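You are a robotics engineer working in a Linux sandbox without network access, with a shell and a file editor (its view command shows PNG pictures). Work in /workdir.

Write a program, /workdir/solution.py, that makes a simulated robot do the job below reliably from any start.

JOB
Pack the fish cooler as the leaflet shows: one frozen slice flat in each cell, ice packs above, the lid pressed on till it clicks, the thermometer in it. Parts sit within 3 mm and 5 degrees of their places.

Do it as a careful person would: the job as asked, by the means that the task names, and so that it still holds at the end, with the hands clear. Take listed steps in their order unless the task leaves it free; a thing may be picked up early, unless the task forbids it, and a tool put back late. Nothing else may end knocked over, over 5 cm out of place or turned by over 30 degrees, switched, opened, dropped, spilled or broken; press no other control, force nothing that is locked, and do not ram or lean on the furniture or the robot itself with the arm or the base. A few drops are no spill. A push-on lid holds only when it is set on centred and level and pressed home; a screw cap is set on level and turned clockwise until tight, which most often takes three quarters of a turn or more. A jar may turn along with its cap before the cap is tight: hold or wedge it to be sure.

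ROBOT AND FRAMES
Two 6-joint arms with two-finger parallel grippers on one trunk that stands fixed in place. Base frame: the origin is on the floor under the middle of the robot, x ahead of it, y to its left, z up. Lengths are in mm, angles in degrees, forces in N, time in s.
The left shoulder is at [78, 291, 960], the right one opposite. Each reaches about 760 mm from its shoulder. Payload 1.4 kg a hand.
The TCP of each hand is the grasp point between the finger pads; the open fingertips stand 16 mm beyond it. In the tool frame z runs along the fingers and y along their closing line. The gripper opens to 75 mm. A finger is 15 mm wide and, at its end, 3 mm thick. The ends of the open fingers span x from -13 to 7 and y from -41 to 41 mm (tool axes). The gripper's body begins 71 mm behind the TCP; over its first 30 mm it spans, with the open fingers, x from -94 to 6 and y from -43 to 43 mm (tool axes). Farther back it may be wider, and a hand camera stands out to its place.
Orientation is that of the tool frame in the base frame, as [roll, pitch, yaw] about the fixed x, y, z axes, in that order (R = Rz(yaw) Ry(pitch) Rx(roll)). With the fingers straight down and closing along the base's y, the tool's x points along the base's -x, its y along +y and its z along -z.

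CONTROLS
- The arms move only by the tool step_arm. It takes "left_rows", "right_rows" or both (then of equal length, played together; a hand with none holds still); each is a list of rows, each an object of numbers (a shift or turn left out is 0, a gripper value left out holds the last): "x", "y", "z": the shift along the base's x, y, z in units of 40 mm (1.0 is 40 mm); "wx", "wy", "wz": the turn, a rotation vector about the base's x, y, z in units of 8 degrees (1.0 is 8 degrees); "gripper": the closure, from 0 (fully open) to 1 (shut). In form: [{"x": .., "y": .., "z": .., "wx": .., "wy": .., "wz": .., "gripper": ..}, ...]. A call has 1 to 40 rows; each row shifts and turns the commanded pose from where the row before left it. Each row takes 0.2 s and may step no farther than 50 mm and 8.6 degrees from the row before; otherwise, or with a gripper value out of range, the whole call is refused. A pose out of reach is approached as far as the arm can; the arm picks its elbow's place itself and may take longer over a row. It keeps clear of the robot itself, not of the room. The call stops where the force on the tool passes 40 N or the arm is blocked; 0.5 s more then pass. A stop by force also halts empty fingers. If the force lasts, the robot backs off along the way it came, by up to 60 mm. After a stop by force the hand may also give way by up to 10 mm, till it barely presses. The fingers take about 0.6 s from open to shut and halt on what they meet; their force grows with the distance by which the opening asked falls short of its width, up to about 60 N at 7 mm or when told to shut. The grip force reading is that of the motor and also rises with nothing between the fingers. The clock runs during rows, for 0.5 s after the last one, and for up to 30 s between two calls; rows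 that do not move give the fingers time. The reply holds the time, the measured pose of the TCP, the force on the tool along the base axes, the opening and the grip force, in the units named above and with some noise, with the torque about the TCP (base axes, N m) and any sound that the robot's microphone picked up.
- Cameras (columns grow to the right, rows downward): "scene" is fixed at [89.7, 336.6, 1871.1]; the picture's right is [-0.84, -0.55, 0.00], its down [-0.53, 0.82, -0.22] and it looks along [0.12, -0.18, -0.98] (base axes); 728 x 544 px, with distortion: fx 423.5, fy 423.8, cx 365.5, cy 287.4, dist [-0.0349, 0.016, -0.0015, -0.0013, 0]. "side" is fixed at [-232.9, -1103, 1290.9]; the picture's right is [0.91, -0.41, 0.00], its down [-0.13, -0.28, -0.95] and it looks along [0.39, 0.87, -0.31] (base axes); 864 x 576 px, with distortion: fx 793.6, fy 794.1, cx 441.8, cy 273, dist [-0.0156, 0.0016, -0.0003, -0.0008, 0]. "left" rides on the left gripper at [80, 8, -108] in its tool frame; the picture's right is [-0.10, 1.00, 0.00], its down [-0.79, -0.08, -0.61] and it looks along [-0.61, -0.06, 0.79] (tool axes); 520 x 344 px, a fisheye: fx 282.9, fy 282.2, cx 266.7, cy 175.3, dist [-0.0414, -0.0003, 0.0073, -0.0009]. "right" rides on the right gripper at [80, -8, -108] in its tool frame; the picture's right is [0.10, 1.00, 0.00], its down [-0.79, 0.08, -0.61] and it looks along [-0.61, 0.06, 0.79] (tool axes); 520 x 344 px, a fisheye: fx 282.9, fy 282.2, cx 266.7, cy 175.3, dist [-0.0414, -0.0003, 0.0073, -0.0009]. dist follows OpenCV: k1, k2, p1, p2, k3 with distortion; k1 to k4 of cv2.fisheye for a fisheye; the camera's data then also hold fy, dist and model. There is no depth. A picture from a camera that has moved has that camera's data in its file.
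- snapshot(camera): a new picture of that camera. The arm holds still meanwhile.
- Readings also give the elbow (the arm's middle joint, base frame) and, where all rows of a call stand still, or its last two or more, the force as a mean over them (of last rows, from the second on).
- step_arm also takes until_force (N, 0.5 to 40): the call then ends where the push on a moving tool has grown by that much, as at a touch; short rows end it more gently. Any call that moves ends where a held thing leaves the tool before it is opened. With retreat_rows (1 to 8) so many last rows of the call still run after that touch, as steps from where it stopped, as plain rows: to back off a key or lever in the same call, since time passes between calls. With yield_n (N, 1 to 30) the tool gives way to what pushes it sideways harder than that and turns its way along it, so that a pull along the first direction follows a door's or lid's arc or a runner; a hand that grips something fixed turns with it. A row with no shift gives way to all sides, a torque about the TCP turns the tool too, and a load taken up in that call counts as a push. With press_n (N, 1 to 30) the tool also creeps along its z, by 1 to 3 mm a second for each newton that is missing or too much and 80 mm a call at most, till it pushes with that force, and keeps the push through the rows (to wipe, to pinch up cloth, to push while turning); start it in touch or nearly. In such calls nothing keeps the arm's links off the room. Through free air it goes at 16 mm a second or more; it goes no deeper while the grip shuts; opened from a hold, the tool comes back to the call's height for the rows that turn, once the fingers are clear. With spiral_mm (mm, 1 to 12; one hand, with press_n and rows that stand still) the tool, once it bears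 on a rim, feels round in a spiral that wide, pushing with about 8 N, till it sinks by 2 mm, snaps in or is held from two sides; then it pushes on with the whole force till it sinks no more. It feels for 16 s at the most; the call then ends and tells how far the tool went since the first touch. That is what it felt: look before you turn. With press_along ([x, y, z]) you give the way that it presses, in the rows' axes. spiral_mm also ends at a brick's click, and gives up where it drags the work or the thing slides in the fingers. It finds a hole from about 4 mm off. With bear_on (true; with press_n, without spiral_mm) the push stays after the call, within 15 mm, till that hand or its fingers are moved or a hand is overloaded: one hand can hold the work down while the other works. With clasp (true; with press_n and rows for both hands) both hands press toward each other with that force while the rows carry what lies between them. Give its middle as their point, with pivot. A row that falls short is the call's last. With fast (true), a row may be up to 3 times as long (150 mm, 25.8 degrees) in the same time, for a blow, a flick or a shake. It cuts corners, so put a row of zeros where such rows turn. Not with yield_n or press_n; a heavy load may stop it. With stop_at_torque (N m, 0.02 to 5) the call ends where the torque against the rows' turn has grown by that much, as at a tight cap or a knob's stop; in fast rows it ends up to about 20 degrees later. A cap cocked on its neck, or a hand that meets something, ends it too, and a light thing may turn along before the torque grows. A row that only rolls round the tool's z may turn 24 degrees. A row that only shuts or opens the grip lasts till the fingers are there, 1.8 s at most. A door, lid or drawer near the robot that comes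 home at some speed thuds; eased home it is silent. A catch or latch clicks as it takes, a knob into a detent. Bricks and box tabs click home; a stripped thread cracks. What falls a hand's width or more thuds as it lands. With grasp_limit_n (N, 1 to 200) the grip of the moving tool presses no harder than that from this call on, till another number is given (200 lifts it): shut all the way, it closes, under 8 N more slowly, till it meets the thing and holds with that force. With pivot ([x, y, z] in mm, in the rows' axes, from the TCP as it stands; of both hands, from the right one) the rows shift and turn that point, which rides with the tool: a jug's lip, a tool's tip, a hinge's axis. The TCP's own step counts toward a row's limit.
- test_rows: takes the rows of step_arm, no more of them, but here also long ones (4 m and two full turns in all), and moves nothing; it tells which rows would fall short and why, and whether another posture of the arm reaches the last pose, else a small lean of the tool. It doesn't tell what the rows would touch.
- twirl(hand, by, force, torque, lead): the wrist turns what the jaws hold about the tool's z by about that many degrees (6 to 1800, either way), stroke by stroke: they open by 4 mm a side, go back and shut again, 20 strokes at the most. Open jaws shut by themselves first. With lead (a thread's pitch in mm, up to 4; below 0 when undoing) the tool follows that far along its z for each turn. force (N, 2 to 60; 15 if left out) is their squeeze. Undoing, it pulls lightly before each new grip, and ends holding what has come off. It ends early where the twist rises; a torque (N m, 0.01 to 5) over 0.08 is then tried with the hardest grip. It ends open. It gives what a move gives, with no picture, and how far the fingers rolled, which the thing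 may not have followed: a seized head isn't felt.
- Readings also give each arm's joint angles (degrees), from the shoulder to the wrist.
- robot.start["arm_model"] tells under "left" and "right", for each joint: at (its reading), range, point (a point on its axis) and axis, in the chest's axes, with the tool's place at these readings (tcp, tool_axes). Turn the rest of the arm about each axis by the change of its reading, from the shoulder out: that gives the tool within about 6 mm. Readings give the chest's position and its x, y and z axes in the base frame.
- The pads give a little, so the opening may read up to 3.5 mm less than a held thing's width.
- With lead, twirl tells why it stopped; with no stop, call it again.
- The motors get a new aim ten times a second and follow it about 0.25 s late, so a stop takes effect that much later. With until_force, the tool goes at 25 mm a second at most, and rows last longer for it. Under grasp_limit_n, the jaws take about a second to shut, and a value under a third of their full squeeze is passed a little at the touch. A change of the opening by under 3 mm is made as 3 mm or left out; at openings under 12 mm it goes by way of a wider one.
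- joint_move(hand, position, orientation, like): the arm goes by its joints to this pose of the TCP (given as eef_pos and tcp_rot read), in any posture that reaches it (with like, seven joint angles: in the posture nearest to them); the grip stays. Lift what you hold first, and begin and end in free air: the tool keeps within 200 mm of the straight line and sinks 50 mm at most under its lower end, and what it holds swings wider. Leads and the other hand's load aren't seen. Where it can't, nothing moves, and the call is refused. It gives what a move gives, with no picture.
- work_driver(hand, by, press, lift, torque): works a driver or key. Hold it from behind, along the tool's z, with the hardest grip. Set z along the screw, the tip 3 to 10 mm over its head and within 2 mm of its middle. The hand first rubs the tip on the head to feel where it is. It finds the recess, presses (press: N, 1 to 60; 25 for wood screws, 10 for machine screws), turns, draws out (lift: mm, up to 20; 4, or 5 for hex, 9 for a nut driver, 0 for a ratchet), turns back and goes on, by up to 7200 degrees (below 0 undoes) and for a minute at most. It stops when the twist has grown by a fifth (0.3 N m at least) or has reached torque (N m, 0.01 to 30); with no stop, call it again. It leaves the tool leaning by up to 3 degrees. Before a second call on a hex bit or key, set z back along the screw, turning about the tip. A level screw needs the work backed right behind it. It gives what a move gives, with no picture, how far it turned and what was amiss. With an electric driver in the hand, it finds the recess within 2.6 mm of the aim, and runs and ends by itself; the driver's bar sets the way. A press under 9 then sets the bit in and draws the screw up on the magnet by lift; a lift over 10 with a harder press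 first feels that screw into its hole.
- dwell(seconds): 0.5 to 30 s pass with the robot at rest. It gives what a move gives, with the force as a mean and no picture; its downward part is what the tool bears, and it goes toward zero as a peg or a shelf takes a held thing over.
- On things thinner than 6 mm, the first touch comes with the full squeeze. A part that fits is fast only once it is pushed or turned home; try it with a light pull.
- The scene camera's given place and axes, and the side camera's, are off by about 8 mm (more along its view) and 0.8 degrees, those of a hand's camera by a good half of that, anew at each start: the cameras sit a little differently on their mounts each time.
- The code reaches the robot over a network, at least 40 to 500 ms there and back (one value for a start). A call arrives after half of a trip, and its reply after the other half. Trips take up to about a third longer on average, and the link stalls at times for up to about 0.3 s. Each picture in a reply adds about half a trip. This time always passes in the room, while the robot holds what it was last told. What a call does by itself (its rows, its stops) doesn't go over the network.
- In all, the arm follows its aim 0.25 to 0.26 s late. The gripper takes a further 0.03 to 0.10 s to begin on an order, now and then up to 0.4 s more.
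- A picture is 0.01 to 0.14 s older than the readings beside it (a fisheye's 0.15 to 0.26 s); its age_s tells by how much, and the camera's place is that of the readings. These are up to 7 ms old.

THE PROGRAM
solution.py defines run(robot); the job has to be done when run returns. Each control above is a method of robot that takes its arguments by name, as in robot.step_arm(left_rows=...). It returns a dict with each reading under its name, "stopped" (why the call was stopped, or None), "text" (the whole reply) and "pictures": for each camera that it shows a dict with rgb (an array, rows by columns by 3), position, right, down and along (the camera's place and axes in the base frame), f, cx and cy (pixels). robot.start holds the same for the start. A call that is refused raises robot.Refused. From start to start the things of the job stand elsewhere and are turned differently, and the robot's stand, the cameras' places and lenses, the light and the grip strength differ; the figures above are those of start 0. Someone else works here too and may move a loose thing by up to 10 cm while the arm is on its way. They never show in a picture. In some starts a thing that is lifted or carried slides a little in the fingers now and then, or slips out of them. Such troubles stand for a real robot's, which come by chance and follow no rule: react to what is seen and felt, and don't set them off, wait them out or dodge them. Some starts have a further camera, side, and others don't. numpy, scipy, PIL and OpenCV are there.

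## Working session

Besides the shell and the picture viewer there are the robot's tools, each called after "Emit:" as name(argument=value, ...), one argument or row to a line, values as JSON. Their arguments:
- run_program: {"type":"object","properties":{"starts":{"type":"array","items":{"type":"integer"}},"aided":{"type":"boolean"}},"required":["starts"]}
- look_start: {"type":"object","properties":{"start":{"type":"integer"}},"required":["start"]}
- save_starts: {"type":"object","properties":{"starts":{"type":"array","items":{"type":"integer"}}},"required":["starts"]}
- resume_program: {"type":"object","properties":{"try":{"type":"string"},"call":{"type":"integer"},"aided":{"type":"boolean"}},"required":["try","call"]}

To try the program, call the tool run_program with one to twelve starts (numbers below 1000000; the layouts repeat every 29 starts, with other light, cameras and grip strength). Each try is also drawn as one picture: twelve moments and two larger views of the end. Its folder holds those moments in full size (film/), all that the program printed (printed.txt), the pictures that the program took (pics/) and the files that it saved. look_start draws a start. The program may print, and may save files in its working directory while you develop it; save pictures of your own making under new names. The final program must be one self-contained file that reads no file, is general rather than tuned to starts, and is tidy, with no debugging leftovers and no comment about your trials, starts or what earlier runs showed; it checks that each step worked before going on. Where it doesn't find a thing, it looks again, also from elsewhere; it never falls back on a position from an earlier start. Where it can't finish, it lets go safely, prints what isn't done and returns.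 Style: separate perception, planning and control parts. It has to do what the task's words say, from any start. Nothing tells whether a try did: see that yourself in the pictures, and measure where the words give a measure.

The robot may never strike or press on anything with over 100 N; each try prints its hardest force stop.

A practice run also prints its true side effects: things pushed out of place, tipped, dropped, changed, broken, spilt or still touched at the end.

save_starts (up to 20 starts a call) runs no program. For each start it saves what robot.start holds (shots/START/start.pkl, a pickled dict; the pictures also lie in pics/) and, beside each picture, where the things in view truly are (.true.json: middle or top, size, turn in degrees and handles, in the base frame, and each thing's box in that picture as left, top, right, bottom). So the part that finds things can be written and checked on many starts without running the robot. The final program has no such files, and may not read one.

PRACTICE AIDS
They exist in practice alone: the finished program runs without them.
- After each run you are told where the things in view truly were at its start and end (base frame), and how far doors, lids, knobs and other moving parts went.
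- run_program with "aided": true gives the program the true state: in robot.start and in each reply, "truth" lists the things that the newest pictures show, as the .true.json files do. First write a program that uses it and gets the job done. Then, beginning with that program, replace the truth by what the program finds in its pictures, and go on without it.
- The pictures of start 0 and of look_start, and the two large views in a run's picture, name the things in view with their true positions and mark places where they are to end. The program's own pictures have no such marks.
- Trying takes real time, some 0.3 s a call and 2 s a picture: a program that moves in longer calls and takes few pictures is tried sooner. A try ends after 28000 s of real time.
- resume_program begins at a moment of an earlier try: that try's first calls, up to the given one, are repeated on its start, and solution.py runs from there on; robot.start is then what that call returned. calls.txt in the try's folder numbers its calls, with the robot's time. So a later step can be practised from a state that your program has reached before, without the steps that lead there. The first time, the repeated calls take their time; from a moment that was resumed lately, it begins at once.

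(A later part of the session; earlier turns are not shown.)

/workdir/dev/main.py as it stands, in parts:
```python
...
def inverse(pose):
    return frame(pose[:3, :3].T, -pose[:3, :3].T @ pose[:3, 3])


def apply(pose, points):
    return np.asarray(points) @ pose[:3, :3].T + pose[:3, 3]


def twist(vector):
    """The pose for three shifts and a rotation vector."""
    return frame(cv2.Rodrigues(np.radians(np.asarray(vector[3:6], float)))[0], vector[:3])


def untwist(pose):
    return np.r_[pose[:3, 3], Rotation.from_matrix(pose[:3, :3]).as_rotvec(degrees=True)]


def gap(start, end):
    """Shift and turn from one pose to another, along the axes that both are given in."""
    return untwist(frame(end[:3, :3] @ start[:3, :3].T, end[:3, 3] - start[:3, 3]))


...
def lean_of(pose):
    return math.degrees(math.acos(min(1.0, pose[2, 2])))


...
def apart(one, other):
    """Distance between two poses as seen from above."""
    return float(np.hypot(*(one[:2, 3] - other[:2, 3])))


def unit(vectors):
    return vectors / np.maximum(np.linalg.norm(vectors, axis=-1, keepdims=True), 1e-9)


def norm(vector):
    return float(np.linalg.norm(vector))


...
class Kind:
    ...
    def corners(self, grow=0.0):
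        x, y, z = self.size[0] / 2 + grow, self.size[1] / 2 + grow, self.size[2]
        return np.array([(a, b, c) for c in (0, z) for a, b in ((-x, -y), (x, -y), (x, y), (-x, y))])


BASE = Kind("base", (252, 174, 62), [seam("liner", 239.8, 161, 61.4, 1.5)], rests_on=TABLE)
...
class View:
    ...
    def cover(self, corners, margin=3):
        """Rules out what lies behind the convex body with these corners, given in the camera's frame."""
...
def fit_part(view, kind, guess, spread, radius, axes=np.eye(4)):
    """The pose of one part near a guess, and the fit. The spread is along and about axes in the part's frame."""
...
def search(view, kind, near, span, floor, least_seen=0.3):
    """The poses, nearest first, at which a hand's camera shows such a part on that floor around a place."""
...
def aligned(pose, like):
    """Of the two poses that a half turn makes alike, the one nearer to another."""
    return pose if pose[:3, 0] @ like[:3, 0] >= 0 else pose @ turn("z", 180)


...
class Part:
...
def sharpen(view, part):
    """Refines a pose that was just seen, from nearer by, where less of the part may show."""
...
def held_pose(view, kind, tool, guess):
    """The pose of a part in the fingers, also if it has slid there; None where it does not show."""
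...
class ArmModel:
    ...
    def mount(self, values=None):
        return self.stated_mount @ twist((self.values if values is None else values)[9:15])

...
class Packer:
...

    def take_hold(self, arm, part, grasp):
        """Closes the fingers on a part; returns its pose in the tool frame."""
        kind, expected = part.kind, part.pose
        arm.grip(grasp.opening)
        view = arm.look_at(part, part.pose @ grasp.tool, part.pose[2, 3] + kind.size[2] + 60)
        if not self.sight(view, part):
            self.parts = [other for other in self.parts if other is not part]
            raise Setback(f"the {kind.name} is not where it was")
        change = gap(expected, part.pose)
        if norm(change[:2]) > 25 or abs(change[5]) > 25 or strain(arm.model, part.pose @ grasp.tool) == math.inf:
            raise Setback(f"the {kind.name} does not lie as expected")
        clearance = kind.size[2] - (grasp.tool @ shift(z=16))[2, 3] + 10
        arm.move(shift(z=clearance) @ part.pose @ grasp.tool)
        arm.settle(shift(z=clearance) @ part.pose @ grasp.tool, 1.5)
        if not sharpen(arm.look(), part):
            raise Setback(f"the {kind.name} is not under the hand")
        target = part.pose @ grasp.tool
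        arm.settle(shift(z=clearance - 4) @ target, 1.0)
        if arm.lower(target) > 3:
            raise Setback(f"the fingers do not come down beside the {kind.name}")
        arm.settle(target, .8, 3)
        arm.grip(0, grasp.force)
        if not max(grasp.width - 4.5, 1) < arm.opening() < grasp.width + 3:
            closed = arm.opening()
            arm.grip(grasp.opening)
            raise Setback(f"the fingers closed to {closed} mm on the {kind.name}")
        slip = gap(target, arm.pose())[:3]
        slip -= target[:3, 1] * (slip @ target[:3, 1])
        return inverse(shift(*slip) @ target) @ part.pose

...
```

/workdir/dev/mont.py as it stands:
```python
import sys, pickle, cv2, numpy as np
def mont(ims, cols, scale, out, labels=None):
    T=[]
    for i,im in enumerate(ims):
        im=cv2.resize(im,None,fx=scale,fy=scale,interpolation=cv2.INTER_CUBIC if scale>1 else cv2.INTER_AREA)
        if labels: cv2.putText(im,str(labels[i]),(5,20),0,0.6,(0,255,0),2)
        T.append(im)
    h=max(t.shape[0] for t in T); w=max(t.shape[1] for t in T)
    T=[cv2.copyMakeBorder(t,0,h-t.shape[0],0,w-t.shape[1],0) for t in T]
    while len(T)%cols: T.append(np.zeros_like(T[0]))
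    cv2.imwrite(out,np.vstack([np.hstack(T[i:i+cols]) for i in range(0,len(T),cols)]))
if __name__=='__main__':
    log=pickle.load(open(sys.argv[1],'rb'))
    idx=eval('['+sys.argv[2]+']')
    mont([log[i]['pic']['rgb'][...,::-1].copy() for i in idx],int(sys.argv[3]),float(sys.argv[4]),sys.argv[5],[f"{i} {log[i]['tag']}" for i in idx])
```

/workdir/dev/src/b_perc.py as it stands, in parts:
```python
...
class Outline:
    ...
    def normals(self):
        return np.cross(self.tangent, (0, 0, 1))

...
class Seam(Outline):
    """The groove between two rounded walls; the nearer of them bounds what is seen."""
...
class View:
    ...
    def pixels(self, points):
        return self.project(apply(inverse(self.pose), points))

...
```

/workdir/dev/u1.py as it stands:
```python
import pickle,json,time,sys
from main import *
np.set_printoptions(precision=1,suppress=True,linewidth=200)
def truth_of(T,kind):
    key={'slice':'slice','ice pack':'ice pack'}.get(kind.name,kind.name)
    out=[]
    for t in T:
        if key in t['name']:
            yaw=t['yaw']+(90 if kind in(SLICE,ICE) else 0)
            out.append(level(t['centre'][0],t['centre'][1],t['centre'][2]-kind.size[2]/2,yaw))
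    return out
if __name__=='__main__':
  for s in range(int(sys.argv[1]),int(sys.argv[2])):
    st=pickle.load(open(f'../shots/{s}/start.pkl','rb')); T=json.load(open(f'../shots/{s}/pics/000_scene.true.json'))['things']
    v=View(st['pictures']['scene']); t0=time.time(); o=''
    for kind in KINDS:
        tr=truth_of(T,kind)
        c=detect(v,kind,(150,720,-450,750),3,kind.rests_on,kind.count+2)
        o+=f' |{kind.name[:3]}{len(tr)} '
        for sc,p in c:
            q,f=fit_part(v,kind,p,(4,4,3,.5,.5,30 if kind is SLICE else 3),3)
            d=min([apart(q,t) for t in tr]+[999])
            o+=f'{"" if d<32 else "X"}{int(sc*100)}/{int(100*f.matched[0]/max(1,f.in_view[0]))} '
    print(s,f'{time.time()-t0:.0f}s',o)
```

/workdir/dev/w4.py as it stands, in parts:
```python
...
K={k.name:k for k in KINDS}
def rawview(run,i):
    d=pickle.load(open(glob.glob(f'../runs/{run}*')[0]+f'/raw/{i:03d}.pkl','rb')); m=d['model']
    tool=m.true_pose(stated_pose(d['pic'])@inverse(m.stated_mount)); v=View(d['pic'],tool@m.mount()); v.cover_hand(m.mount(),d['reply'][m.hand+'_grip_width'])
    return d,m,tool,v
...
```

View /workdir/v/a.png

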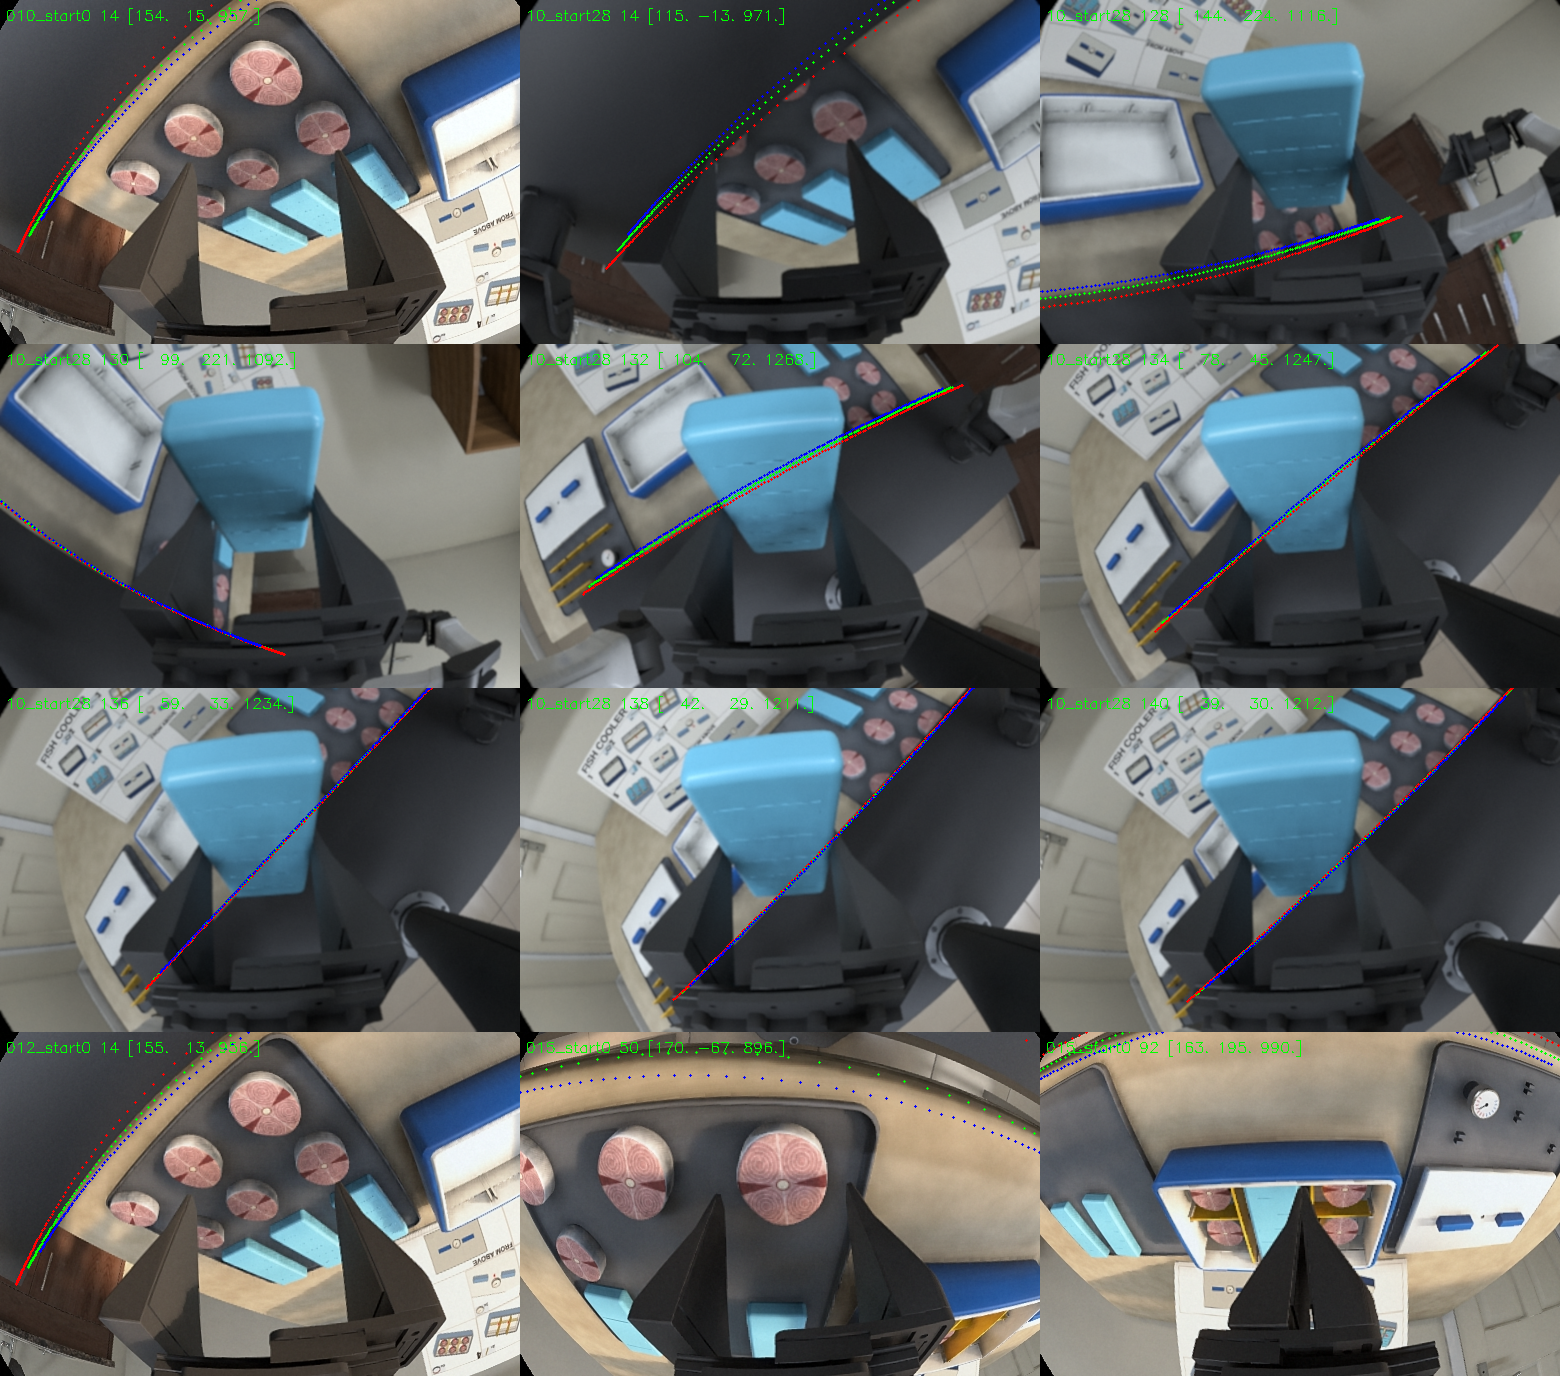

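```bash
cd /workdir/dev; cat > w5.py <<'EOF'
# held part + base at place stations vs truth
import re,os
from w4 import *
import main
last={}
f0=main.fit
def fit(*a,**k):
    r=f0(*a,**k); last['r']=r; return r
main.fit=fit
def pics(run,tags):
    for l in open(glob.glob(f'../runs/{run}*')[0]+'/log.txt'):
        m=re.search(r'PIC (\d+) (left|right) (\w+)',l)
        if m and m[3] in tags: yield int(m[1])
if __name__=='__main__':
  E={}
  for run in sys.argv[2:]:
    for i in pics(run,('place',)):
        d,m,tool,v=rawview(run,i)
        if not d['load']: continue
        k=K[d['load'][0]]
        if k.name[:3] not in sys.argv[1]: continue
        g=tool@d['load'][1]; h=(inverse(d['base'])@g)[2,3]
        if h<58: continue
        hp=held_pose(v,k,tool,g); r1=fit_part(v,k,hp if hp is not None else g,(.1,)*3+(.01,)*3,2)[1]
        ch='none' if hp is None else untwist(inverse(g)@hp)
        hp=inverse(tool)@(g if hp is None else hp); v.cover(apply(inverse(m.mount())@hp,k.corners(1)))
        B=Part(BASE,d['base']); ok=sharpen(v,B); r=last['r']
        e=inverse(B.pose)@tool@hp; tb=truth_of(d['truth'],BASE); tp=truth_of(d['truth'],k)
        if not tb or not tp: continue
        tb=aligned(tb[0],B.pose); t=min((inverse(tb)@t for t in tp),key=lambda t:norm(t[:3,3]-e[:3,3]))
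        err=e[:3,3]-t[:3,3]
        if h<80: E.setdefault(k.name,[]).append(err)
        print(run[-7:],i,k.name[:3],'h%3.0f'%h,'tilt%3.0f'%(180-lean_of(tool)),'err',err,'load %d/%d sc%d'%(r1.matched[0],r1.in_view[0],r1.score[0]),ch,'base',ok,'%d/%d'%(r.matched[0],r.in_view[0]),gap(d['base'],B.pose)[:3])
  for k,e in E.items(): print(k,len(e),'rms',np.sqrt(np.mean(np.square(e),0)).round(2))
EOF
python3 w5.py ice,sli 015_start0 015_start1 015_start5 015_start28
```

```text
_start0 39 sli h156 tilt  9 err [-0.6 -1.8  1.2] load 30/34 sc63 [ 0.3 -0.1  0.  -0.   0.6  0.1] base True 151/151 [0.1 0.9 0.3]
_start0 40 sli h 68 tilt  9 err [-1.2 -2.2 -2.1] load 32/34 sc65 [ 0.1 -0.   0.1 -0.   0.1  0.1] base True 67/67 [ 0.5 -1.2  0.2]
_start0 45 sli h119 tilt 14 err [-0.9 -2.9 -1.9] load 27/32 sc60 [-0.4  0.1 -0.1 -0.2 -0.1  2.3] base True 138/138 [ 0.5  1.6 -1. ]
_start0 46 sli h 68 tilt 14 err [-0.  -2.3 -2.2] load 30/32 sc64 [ 0.   0.  -0.1  0.1  0.   0.8] base True 95/95 [ 0.2 -0.7 -0. ]
_start0 51 sli h126 tilt  1 err [-0.7 -2.1 -1.7] load 29/34 sc56 [ 0.2  0.   0.5 -0.  -0.2  1.6] base True 142/142 [-0.4  0.3  0.3]
_start0 52 sli h 68 tilt  1 err [-0.9 -2.3 -1.7] load 20/34 sc50 [ 0.   0.   0.5 -0.  -0.9  0.3] base True 135/135 [ 1.4 -0.1  0.1]
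_start0 60 sli h145 tilt  4 err [-0.  -3.1 -2.4] load 26/34 sc57 [-0.2 -0.1  0.5  0.1 -0.7 -0.5] base True 154/154 [-0.9 -0.3 -1.6]
_start0 61 sli h 68 tilt  2 err [-0.  -2.5 -2. ] load 32/34 sc63 [-0.2  0.   0.4  0.  -0.4 -0.2] base True 132/132 [ 1.4 -1.2  1.4]
_start0 66 sli h155 tilt 19 err [-1.7  0.9  2.6] load 33/34 sc68 [ 0.5 -0.1 -0.   0.  -0.4 -0.1] base True 144/150 [-0.9 -0.3  1.2]
_start0 67 sli h 67 tilt 19 err [-1.2 -0.2  1.2] load 34/34 sc69 [ 0.3 -0.  -0.2  0.  -0.3  0.1] base True 125/133 [-0.   1.2  0.4]
_start0 77 sli h159 tilt 14 err [ 2.5  0.7 -3.5] load 30/34 sc64 [-0.6 -0.1  0.3  0.   0.6  0.7] base False 74/156 [0. 0. 0.]
_start0 78 sli h 68 tilt 13 err [ 0.8 -0.2  0.7] load 26/34 sc61 [-0.  -0.   0.1  0.   0.5 -0.1] base True 73/76 [ 1.  -2.2  1.1]
_start0 83 ice h123 tilt 13 err [1.  0.3 0.9] load 60/60 sc60 [-1.9  0.3 -0.3 -0.1 -0.   0.1] base True 140/140 [0.5 0.7 1. ]
_start0 84 ice h 69 tilt 14 err [-0.   0.8 -0.2] load 55/59 sc55 [-0.1  0.1  0.1  0.   0.   0.1] base True 134/134 [0.6 0.2 0. ]
_start0 86 ice h169 tilt  3 err [ 0.3 -1.7 -0.4] load 58/58 sc58 [-0.2 -0.  -0.3 -0.  -0.4  0. ] base True 136/136 [-1.8  0.4 -0.2]
_start0 87 ice h 71 tilt  3 err [ 0.4 -1.5 -0.3] load 56/57 sc56 [-0.1 -0.1  0.3 -0.   0.2 -0.1] base True 130/130 [ 0.9 -2.   0.1]
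_start0 97 ice h112 tilt 28 err [0.8 0.2 0.2] load 54/62 sc54 [-0.  -0.1  0.5  0.   0.  -0. ] base True 146/146 [ 0.5  1.4 -0.5]
_start0 98 ice h 70 tilt 30 err [ 0.  -0.8 -0.8] load 60/63 sc60 [-0.8 -0.2 -0.5  0.1  0.3  0. ] base True 103/104 [ 0.6 -0.2 -0.4]
_start0 106 ice h123 tilt 37 err [-5.2  1.1  2.8] load 48/59 sc48 [ 3.7  0.7  0.2 -0.5 -0.5  0.5] base True 91/125 [1.  3.7 1.1]
_start0 107 ice h 69 tilt 37 err [-0.1 -2.8 -1.7] load 49/60 sc49 [-0.3 -0.3 -0.3  0.2 -0.8  0.1] base True 65/96 [-0.1  0.5 -0. ]
_start0 108 ice h110 tilt 36 err [-1.6 -2.2 -1.5] load 43/58 sc43 [-0.1 -0.1 -0.9  0.2  2.1  0.1] base True 137/141 [ 0.2 -0.3 -0.1]
_start0 109 ice h 69 tilt 38 err [-1.  -3.1 -1.5] load 44/58 sc44 [ 0.3 -0.2 -0.1  0.1 -0.  -0.2] base True 66/97 [ 0.3  0.1 -0.1]
_start1 39 sli h134 tilt 10 err [ 1.6  1.1 -0.8] load 34/34 sc68 [ 1.2  0.1 -0.7 -0.1  1.2 -0.1] base True 144/144 [ 0.5 -1.9  0.6]
_start1 40 sli h 68 tilt  9 err [-0.1  1.  -1. ] load 33/34 sc68 [-0.3  0.1 -0.1 -0.   0.6  0.1] base True 135/135 [ 0.3 -1.8  0.1]
_start1 45 sli h118 tilt 10 err [-1.6 -1.7 -1.3] load 30/34 sc63 [-0.4 -0.1  0.2  0.  -0.7 -0.2] base True 114/114 [-0.1  4.5  0.4]
_start1 46 sli h 69 tilt  9 err [-1.1 -1.5 -1.1] load 29/34 sc62 [ 0.1  0.   0.2  0.  -0.6 -0.2] base True 121/121 [ 0.1 -0.8  0.2]
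_start1 54 sli h115 tilt 15 err [-0.5 -2.1 -1.9] load 32/34 sc65 [-0.1  0.1  0.1 -0.1  0.9  0.1] base True 127/127 [ 0.9  1.9 -0.4]
_start1 55 sli h 69 tilt 14 err [-0.4 -1.6 -1.9] load 32/34 sc66 [-0.3  0.  -0.1 -0.   0.4  0.1] base True 90/90 [ 0.5  0.4 -0.1]
_start1 63 sli h122 tilt  4 err [-0.1  1.4 -1.2] load 31/34 sc65 [ 1.  -0.   0.7  0.   0.5 -0.2] base True 133/133 [ 1.6 -0.7 -0. ]
_start1 64 sli h 69 tilt  5 err [ 0.1  1.3 -1.2] load 31/34 sc64 [-0.1 -0.   0.2  0.  -0.1 -0.1] base True 122/122 [ 1.1 -0.1 -0.2]
_start1 69 sli h127 tilt  0 err [-1.5  0.3  0.6] load 31/34 sc64 [0.4 0.  0.3 0.  0.  0. ] base True 144/144 [-2.1  2.2  0.2]
_start1 70 sli h 68 tilt  0 err [-0.7 -0.2  0.3] load 23/34 sc56 [ 0.   0.   0.3  0.  -0.4 -0.1] base True 116/116 [ 1.   0.6 -0.1]
_start1 75 sli h126 tilt  0 err [ 0.2 -0.5 -3. ] load 33/36 sc64 [ 0.2 -0.   0.8  0.1 -0.8 -0.5] base True 146/146 [ 0.1  0.2 -0.9]
_start1 76 sli h 69 tilt  0 err [ 0.2 -1.4 -1.9] load 23/36 sc54 [-0.1 -0.   0.6  0.1 -0.8 -0.1] base True 114/114 [ 1.2 -2.1  0.6]
_start1 84 ice h122 tilt 15 err [1.5 1.1 0.3] load 64/65 sc64 [-0.2  0.  -1.1 -0.   0.2 -0.1] base True 114/114 [-0.8  0.   0.8]
_start1 85 ice h 69 tilt 15 err [ 0.4  0.4 -0.1] load 65/65 sc65 [-0.  -0.  -0.  -0.1  0.1  0.1] base True 71/71 [ 0.5 -0.2  0.1]
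_start1 87 ice h226 tilt  3 err [ 8.3  0.8 -0.6] load 47/47 sc47 [ 0.2 -0.  -0.3  0.   9.4 -0.1] base False 48/122 [0. 0. 0.]
_start1 88 ice h 69 tilt  7 err [ 0.   0.  -0.1] load 47/47 sc47 [-0.1  0.1  0.3 -0.   0.5  0. ] base True 90/90 [1.8 1.5 0.8]
_start1 93 ice h123 tilt 21 err [0.  1.4 0.5] load 53/64 sc53 [ 0.1 -0.1 -1.1 -0.1  0.1  0.1] base True 130/130 [ 0.7  0.2 -0. ]
_start1 94 ice h 71 tilt 21 err [-0.3  0.5 -0.1] load 64/64 sc64 [ 0.2  0.1  0.2 -0.  -0.1  0.1] base True 110/110 [ 0.8 -0.3 -0. ]
_start1 99 ice h122 tilt 37 err [-1.2  0.3  0.7] load 56/62 sc56 [-1.  -0.1  0.1 -0.   0.2  0.3] base True 101/102 [0.  0.9 0.6]
_start1 100 ice h 71 tilt 37 err [ 0.3 -0.3 -0. ] load 62/62 sc62 [-0.6 -0.1 -0.3  0.1  0.1  0. ] base True 69/102 [ 1.5 -1.2 -0.3]
_start1 102 ice h126 tilt 37 err [-0.7  0.8  0.5] load 56/61 sc56 [-0.4  0.1 -0.2  0.   0.1 -0.1] base True 94/94 [-1.6 -0.   0.3]
_start1 103 ice h 72 tilt 38 err [-3.5 -0.7 -0.8] load 57/60 sc57 [-0.4 -0.1 -0.3  0.1 -0.  -0.1] base True 73/104 [-1.3 -0.5  0.4]
_start1 105 ice h126 tilt 37 err [-0.9  0.2  0.2] load 57/61 sc57 [-0.5  0.1 -0.2 -0.1  0.1 -0. ] base True 92/92 [ 1.2  0.4 -0.5]
_start1 106 ice h 70 tilt 38 err [-3.   0.3  0.2] load 60/60 sc60 [ 0.7 -0.3  0.2  0.1 -0.3 -0.3] base True 67/101 [-0.6  0.2  0.3]
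_start1 108 ice h126 tilt 38 err [0.4 1.  0.3] load 56/61 sc56 [-1.   0.  -0.2 -0.1  0.1  0. ] base True 90/90 [ 0.4 -0.1 -0.4]
_start1 109 ice h 71 tilt 37 err [-2.5 -0.9 -0.8] load 62/62 sc62 [-0.5 -0.1 -0.3  0.1  0.  -0.1] base True 70/105 [-1.1  0.   0.5]
_start1 114 ice h129 tilt 36 err [-1.7 -0.9  0.2] load 53/61 sc53 [ 0.2  0.  -0.8  0.1  0.2 -0.1] base True 108/118 [0.1 1.3 0.6]
_start1 115 ice h 70 tilt 38 err [-1.5  0.5 -0.9] load 60/61 sc60 [-0.2 -0.2 -0.2  0.   0.  -0.1] base False 60/101 [0. 0. 0.]
_start5 41 sli h166 tilt 24 err [-1. -5. -2.] load 21/34 sc55 [-0.9 -0.1 -0.4 -0.  -1.   0.3] base True 157/157 [-0.7  1.9 -0.9]
_start5 42 sli h 69 tilt 23 err [-4.1 -5.1 -1.6] load 23/34 sc57 [-0.  -0.   0.1 -0.  -0.6  0.2] base False 42/67 [0. 0. 0.]
_start5 43 sli h111 tilt 22 err [-1.9 -4.5 -2.3] load 28/34 sc63 [-0.1  0.1 -0.   0.   0.2  0. ] base True 138/138 [ 0.3 -2.8 -0.1]
_start5 44 sli h 68 tilt 22 err [-0.5 -2.2 -1.9] load 30/34 sc65 [-0.1 -0.  -0.  -0.   0.3 -0. ] base True 58/66 [ 2.2 -1.5  0.8]
_start5 49 sli h169 tilt 28 err [-1.7 -0.8 -0.5] load 18/32 sc54 [-0.1  0.1 -0.7 -0.1 -0.1  0.1] base True 155/155 [ 0.1 -0.4  1.5]
_start5 50 sli h 67 tilt 28 err [-1.8 -0.6  0.4] load 18/32 sc54 [-0.2  0.  -0.1 -0.   0.1  0.2] base True 129/131 [-1.2  2.5  1. ]
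_start5 52 sli h128 tilt 28 err [-0.8 -6.7 -3.8] load 17/36 sc53 [-6.6 -0.1 -2.2  0.1 -2.8  0. ] base True 140/140 [ 2.2 -3.2 -0.4]
_start5 53 sli h 68 tilt 30 err [-0.8 -7.6 -3.6] load 19/36 sc55 [ 0.  -0.   0.   0.   0.  -0.1] base True 128/135 [-2.7  2.4  0.2]
_start5 55 sli h161 tilt 30 err [ 0.6 -8.  -4.7] load 0/36 sc19 none base True 158/158 [ 1.3 -2.1 -0.2]
_start5 56 sli h161 tilt 30 err [ 0.5 -8.  -4.7] load 0/36 sc19 none base True 158/158 [ 1.2 -2.  -0.3]
_start5 60 sli h171 tilt 28 err [0.2 1.3 0. ] load 16/32 sc50 [ 0.1  0.1  0.1 -0.  -0.  -0.1] base True 157/157 [ 0.  -1.3 -0.6]
_start5 61 sli h 71 tilt 28 err [0.6 0.1 0.2] load 17/32 sc52 [ 0.1  0.   0.1  0.  -0.3 -0.2] base True 133/133 [-1.4  1.   0.5]
_start5 63 sli h131 tilt 26 err [-0.3  1.2  0.2] load 18/32 sc53 [ 1.   0.   0.5 -0.   1.5  0. ] base True 139/139 [ 2.2 -2.2 -0. ]
_start5 64 sli h 69 tilt 27 err [ 0.2 -0.1  0.3] load 18/32 sc53 [ 0.1 -0.  -0.1  0.   0.1 -0. ] base True 130/130 [-2.   2.5  0.5]
start28 42 sli h125 tilt  4 err [ 1.2 -1.5  0.2] load 32/34 sc66 [ 0.3  0.2 -0.  -0.1  0.6 -0.2] base True 141/141 [-0.1 -1.3  0.8]
start28 43 sli h 68 tilt  4 err [-0.3 -0.9 -0. ] load 32/34 sc66 [-0.   0.1  0.1 -0.  -0.  -0. ] base True 122/122 [ 0.1 -1.7  0.1]
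slice 19 rms [1.2 2.5 1.6]
ice pack 13 rms [1.5 1.3 0.8]
```

```bash
cd /workdir/dev; cat > s4.py <<'EOF'
from w5 import *
from mont import mont
ims=[]
for run in ['015_start0','015_start1']:
  for i in list(pics(run,('take_hold',))):
    d,m,tool,v=rawview(run,i)
    tp=truth_of(d['truth'],SLICE)
    if not tp: continue
    t=min(tp,key=lambda t:apart(t,tool))
    if apart(t,tool)>20 or tool[2,3]>815: continue
    p=search(v,SLICE,t,30,744)
    if not p: continue
    p=p[0]
    g=np.arange(-36,36,.2); X,Y=np.meshgrid(g,g)
    u=v.pixels(apply(p,np.stack([X,Y,X*0+17.8],-1))).astype(np.float32)
    im=cv2.remap(d['pic']['rgb'][...,::-1].copy(),u[...,0],u[...,1],cv2.INTER_CUBIC)
    cv2.ellipse(im,(180,180),(150,121),0,0,360,(0,255,0),1)
    cv2.putText(im,f'{run[-2:]} {i} z{p[2,3]:.1f}',(5,20),0,.6,(0,255,0)); ims.append(im)
mont(ims,4,1.0,'/workdir/v/a.png')
EOF
python3 s4.py; python3 - <<'EOF'
import cv2
cv2.imwrite('/workdir/v/b.png',cv2.resize(cv2.imread('/workdir/runs/015_start1/o/103.jpg'),None,fx=1.6,fy=1.6))
EOF
```

```text
(no output)
```

View /workdir/v/a.png

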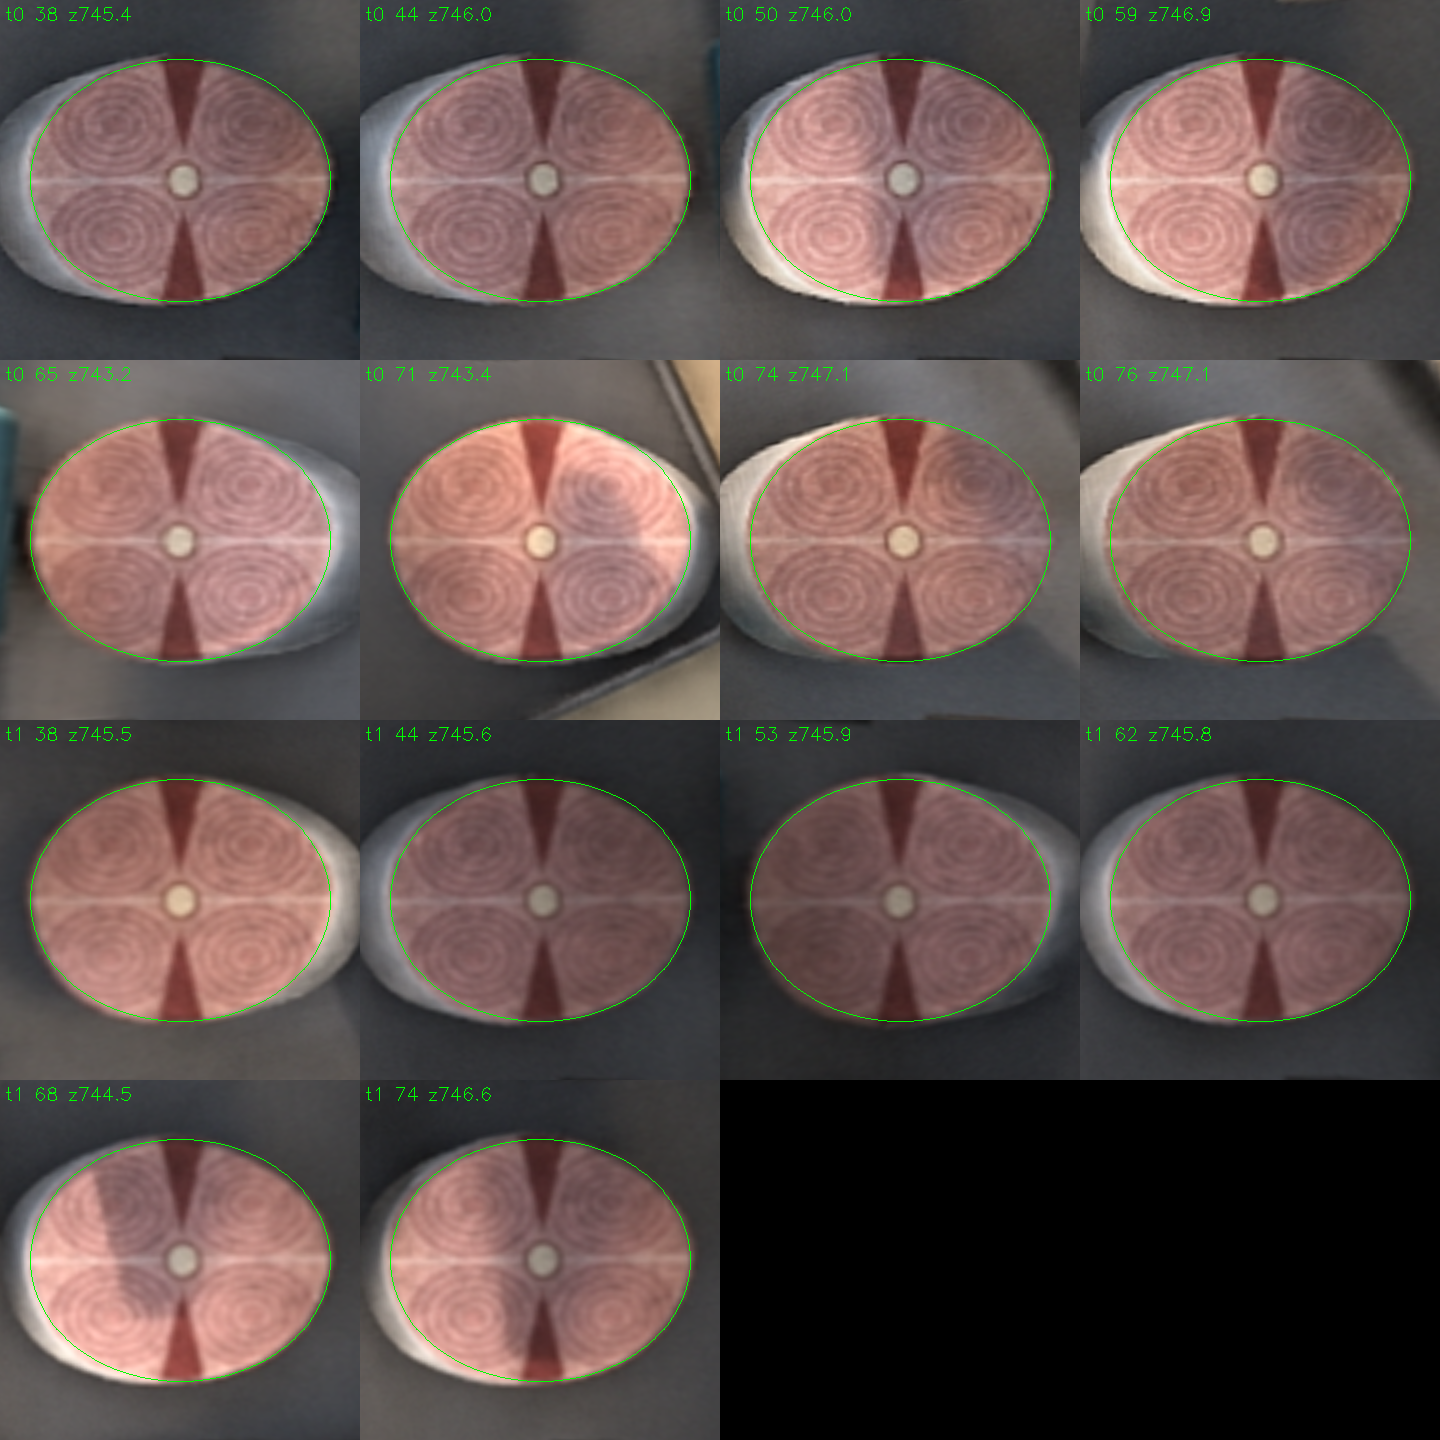

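View /workdir/v/b.png

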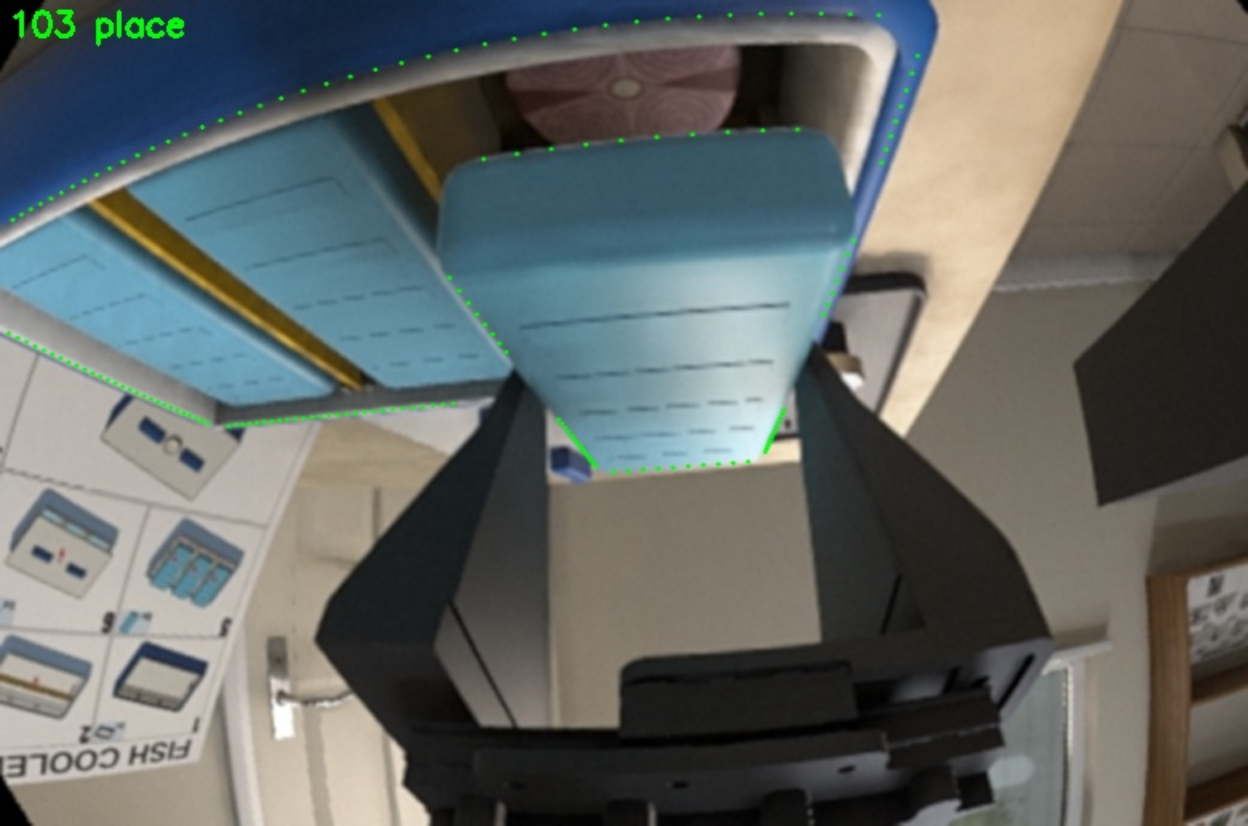

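```bash
cd /workdir/dev; cat > s5.py <<'EOF'
from w5 import *
data=[]
for run in ['015_start0','015_start1','015_start5','015_start28']:
    for i in pics(run,('place',)):
        d,m,tool,v=rawview(run,i)
        if not d['load']: continue
        k=K[d['load'][0]]; g=tool@d['load'][1]; h=(inverse(d['base'])@g)[2,3]
        if h<58: continue
        v2=rawview(run,i)[3]
        v2.cover(apply(inverse(m.mount())@d['load'][1],k.corners(1)))
        tb=truth_of(d['truth'],BASE); tp=truth_of(d['truth'],k)
        if not tb or not tp: continue
        tb=aligned(tb[0],d['base']); e=inverse(d['base'])@g
        t=min((inverse(tb)@t for t in tp),key=lambda t:norm(t[:3,3]-e[:3,3]))
        data.append((run,i,k,h,g,t,d['base'],v,v2,tool))
if __name__=='__main__':
  rng=np.random.default_rng(1)
  for name,sp,rad,slack in (('old',(1.5,1.5,.6,.2,.2,.8),5,0),('r10',(2.5,2.5,1.5,.3,.3,.8),10,0),('r16',(2.5,2.5,1.5,.3,.3,.8),16,0),('r16s',(2.5,2.5,1.5,.3,.3,.8),16,.3),('r22s',(2.5,2.5,1.5,.3,.3,.8),22,.3)):
    BASE.outlines[0].slack=slack; R=[];E=[];bad=[]
    for run,i,k,h,g,t,b,v,v2,tool in data:
        if h>80: continue
        for rep in range(3):
            b0=b@twist(rng.normal(size=6)*(1.5,1.5,.7,.1,.1,.3)*(rep>0))
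            p,r=fit_part(v2,BASE,b0,sp,rad); R.append(r.matched[0]/r.in_view[0])
            if R[-1]<.85: bad.append(f'{run[-2:]}:{i}:{R[-1]:.2f}')
            if k is ICE: E.append((inverse(p)@g)[:3,3]-t[:3,3])
    print(name,np.percentile(R,[0,5,25,50]).round(2),'ice rms',np.sqrt(np.mean(np.square(E),0)).round(2),bad[:12])
EOF
python3 s5.py
```

```text
old [0.4 0.6 0.9 1. ] ice rms [1.6 1.3 0.6] ['t0:35:0.62', 't0:78:0.71', 't0:78:0.71', 't0:107:0.68', 't0:107:0.67', 't0:107:0.68', 't0:109:0.68', 't0:109:0.69', 't0:109:0.68', 't1:100:0.68', 't1:100:0.65', 't1:100:0.64']
r10 [0.6 0.6 1.  1. ] ice rms [1.  1.3 0.7] ['t0:107:0.68', 't0:107:0.67', 't0:107:0.69', 't0:109:0.68', 't0:109:0.72', 't0:109:0.69', 't1:100:0.68', 't1:100:0.67', 't1:100:0.68', 't1:103:0.66', 't1:103:0.67', 't1:103:0.69']
r16 [0.6 0.7 1.  1. ] ice rms [0.9 1.2 0.6] ['t0:107:0.68', 't0:107:0.68', 't0:107:0.68', 't0:109:0.68', 't0:109:0.68', 't0:109:0.68', 't1:100:0.68', 't1:100:0.67', 't1:100:0.68', 't1:103:0.66', 't1:103:0.68', 't1:103:0.67']
r16s [0.6 0.7 1.  1. ] ice rms [1.  1.4 0.8] ['t0:107:0.69', 't0:107:0.69', 't0:107:0.67', 't0:109:0.74', 't0:109:0.74', 't0:109:0.74', 't1:100:0.68', 't1:100:0.67', 't1:100:0.68', 't1:103:0.66', 't1:103:0.68', 't1:103:0.67']
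r22s [0.6 0.6 1.  1. ] ice rms [0.4 1.2 0.6] ['t0:107:0.69', 't0:107:0.70', 't0:107:0.68', 't0:109:0.74', 't0:109:0.70', 't0:109:0.73', 't1:100:0.68', 't1:100:0.67', 't1:100:0.68', 't1:103:0.66', 't1:103:0.67', 't1:103:0.68']
```

```bash
cd /workdir/dev; cat > s6.py <<'EOF'
from s5 import *
rng=np.random.default_rng(1)
for lim in (0,.2,.27,.34):
  def trusted(self,eye):
    sight=unit(eye-self.top); return sight[:,2]>lim*-(sight*self.normals()).sum(1)
  Seam.trusted=trusted
  for name,sp,rad,slack in (('r22',(2.5,2.5,1.5,.3,.3,.8),22,0),('r22s',(2.5,2.5,1.5,.3,.3,.8),22,.2),('r22t',(2.,2.,1.,.2,.2,.6),22,.2)):
    BASE.outlines[0].slack=slack; R=[];E=[];bad=[];S=[]
    for run,i,k,h,g,t,b,v,v2,tool in data:
        if h>80: continue
        P=[]
        for rep in range(3):
            b0=b@twist(rng.normal(size=6)*(1.5,1.5,.7,.1,.1,.3)*(rep>0))
            p,r=fit_part(v2,BASE,b0,sp,rad); R.append(r.matched[0]/r.in_view[0]); P.append((inverse(p)@g)[:3,3])
            if R[-1]<.85 or r.in_view[0]<.2*r.total[0]: bad.append(f'{run[-2:]}:{i}:{r.matched[0]:.0f}/{r.in_view[0]:.0f}')
            if k is ICE: E.append((inverse(p)@g)[:3,3]-t[:3,3])
        S.append(np.std(P,0))
    print(lim,name,np.percentile(R,[0,5,25,50]).round(2),'ice rms',np.sqrt(np.mean(np.square(E),0)).round(2).tolist(),'scatter',np.mean(S,0).round(2).tolist(),np.max(S).round(2),bad[:6])
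EOF
python3 s6.py
```

```text
0 r22 [0.6 0.6 1.  1. ] ice rms [0.95, 1.23, 0.66] scatter [0.14, 0.06, 0.08] 1.52 ['t0:107:66/97', 't0:107:66/97', 't0:107:66/97', 't0:109:66/97', 't0:109:66/97', 't0:109:66/97']
0 r22s [0.6 0.7 1.  1. ] ice rms [0.79, 1.3, 0.68] scatter [0.12, 0.07, 0.09] 1.51 ['t0:107:67/97', 't0:107:67/97', 't0:107:67/97', 't0:109:68/97', 't0:109:71/96', 't0:109:68/98']
0 r22t [0.6 0.7 1.  1. ] ice rms [1.07, 1.23, 0.63] scatter [0.21, 0.13, 0.14] 2.05 ['t0:107:66/97', 't0:107:65/97', 't0:107:65/97', 't0:109:68/97', 't0:109:69/97', 't0:109:68/97']
0.2 r22 [0.6 0.7 1.  1. ] ice rms [0.89, 1.38, 0.76] scatter [0.14, 0.08, 0.09] 1.5 ['t0:107:66/97', 't0:107:65/97', 't0:107:64/97', 't0:109:66/97', 't0:109:70/96', 't0:109:70/96']
0.2 r22s [0.6 0.6 1.  1. ] ice rms [0.41, 1.18, 0.62] scatter [0.05, 0.06, 0.07] 0.37 ['t0:107:67/97', 't0:107:67/97', 't0:107:64/97', 't0:109:68/97', 't0:109:68/98', 't0:109:68/97']
0.2 r22t [0.6 0.7 1.  1. ] ice rms [1.12, 1.39, 0.72] scatter [0.13, 0.1, 0.12] 1.46 ['t0:107:66/97', 't0:107:62/96', 't0:107:67/97', 't0:109:68/97', 't0:109:68/97', 't0:109:68/97']
0.27 r22 [0.6 0.7 1.  1. ] ice rms [1.1, 1.3, 0.77] scatter [0.17, 0.1, 0.11] 1.55 ['t0:107:66/97', 't0:107:66/97', 't0:107:65/97', 't0:109:66/97', 't0:109:67/98', 't0:109:48/69']
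0.27 r22s [0.6 0.6 1.  1. ] ice rms [0.49, 1.38, 0.79] scatter [0.04, 0.06, 0.08] 0.4 ['t0:107:67/97', 't0:107:68/97', 't0:107:68/97', 't0:109:68/97', 't0:109:71/96', 't0:109:50/71']
0.27 r22t [0.6 0.6 1.  1. ] ice rms [1.18, 1.21, 0.58] scatter [0.24, 0.09, 0.11] 3.54 ['t0:107:66/97', 't0:107:64/97', 't0:107:66/97', 't0:109:68/97', 't0:109:59/101', 't0:109:68/97']
0.34 r22 [0.8 0.8 1.  1. ] ice rms [0.75, 1.23, 0.66] scatter [0.09, 0.08, 0.1] 1.68 ['t1:106:61/72', 't1:106:63/75', 't1:109:60/75', 't1:109:61/75', 't1:109:61/75', 't1:115:54/70']
0.34 r22s [0.8 0.8 1.  1. ] ice rms [0.62, 1.33, 0.76] scatter [0.08, 0.08, 0.1] 1.42 ['t1:106:61/72', 't1:106:61/72', 't1:106:61/72', 't1:109:60/75', 't1:109:61/75']
0.34 r22t [0.8 0.8 1.  1. ] ice rms [0.97, 1.23, 0.6] scatter [0.14, 0.12, 0.13] 1.45 ['t1:106:61/72', 't1:106:61/73', 't1:109:60/75', 't1:109:60/75', 't1:109:65/77', 't1:115:58/73']
```

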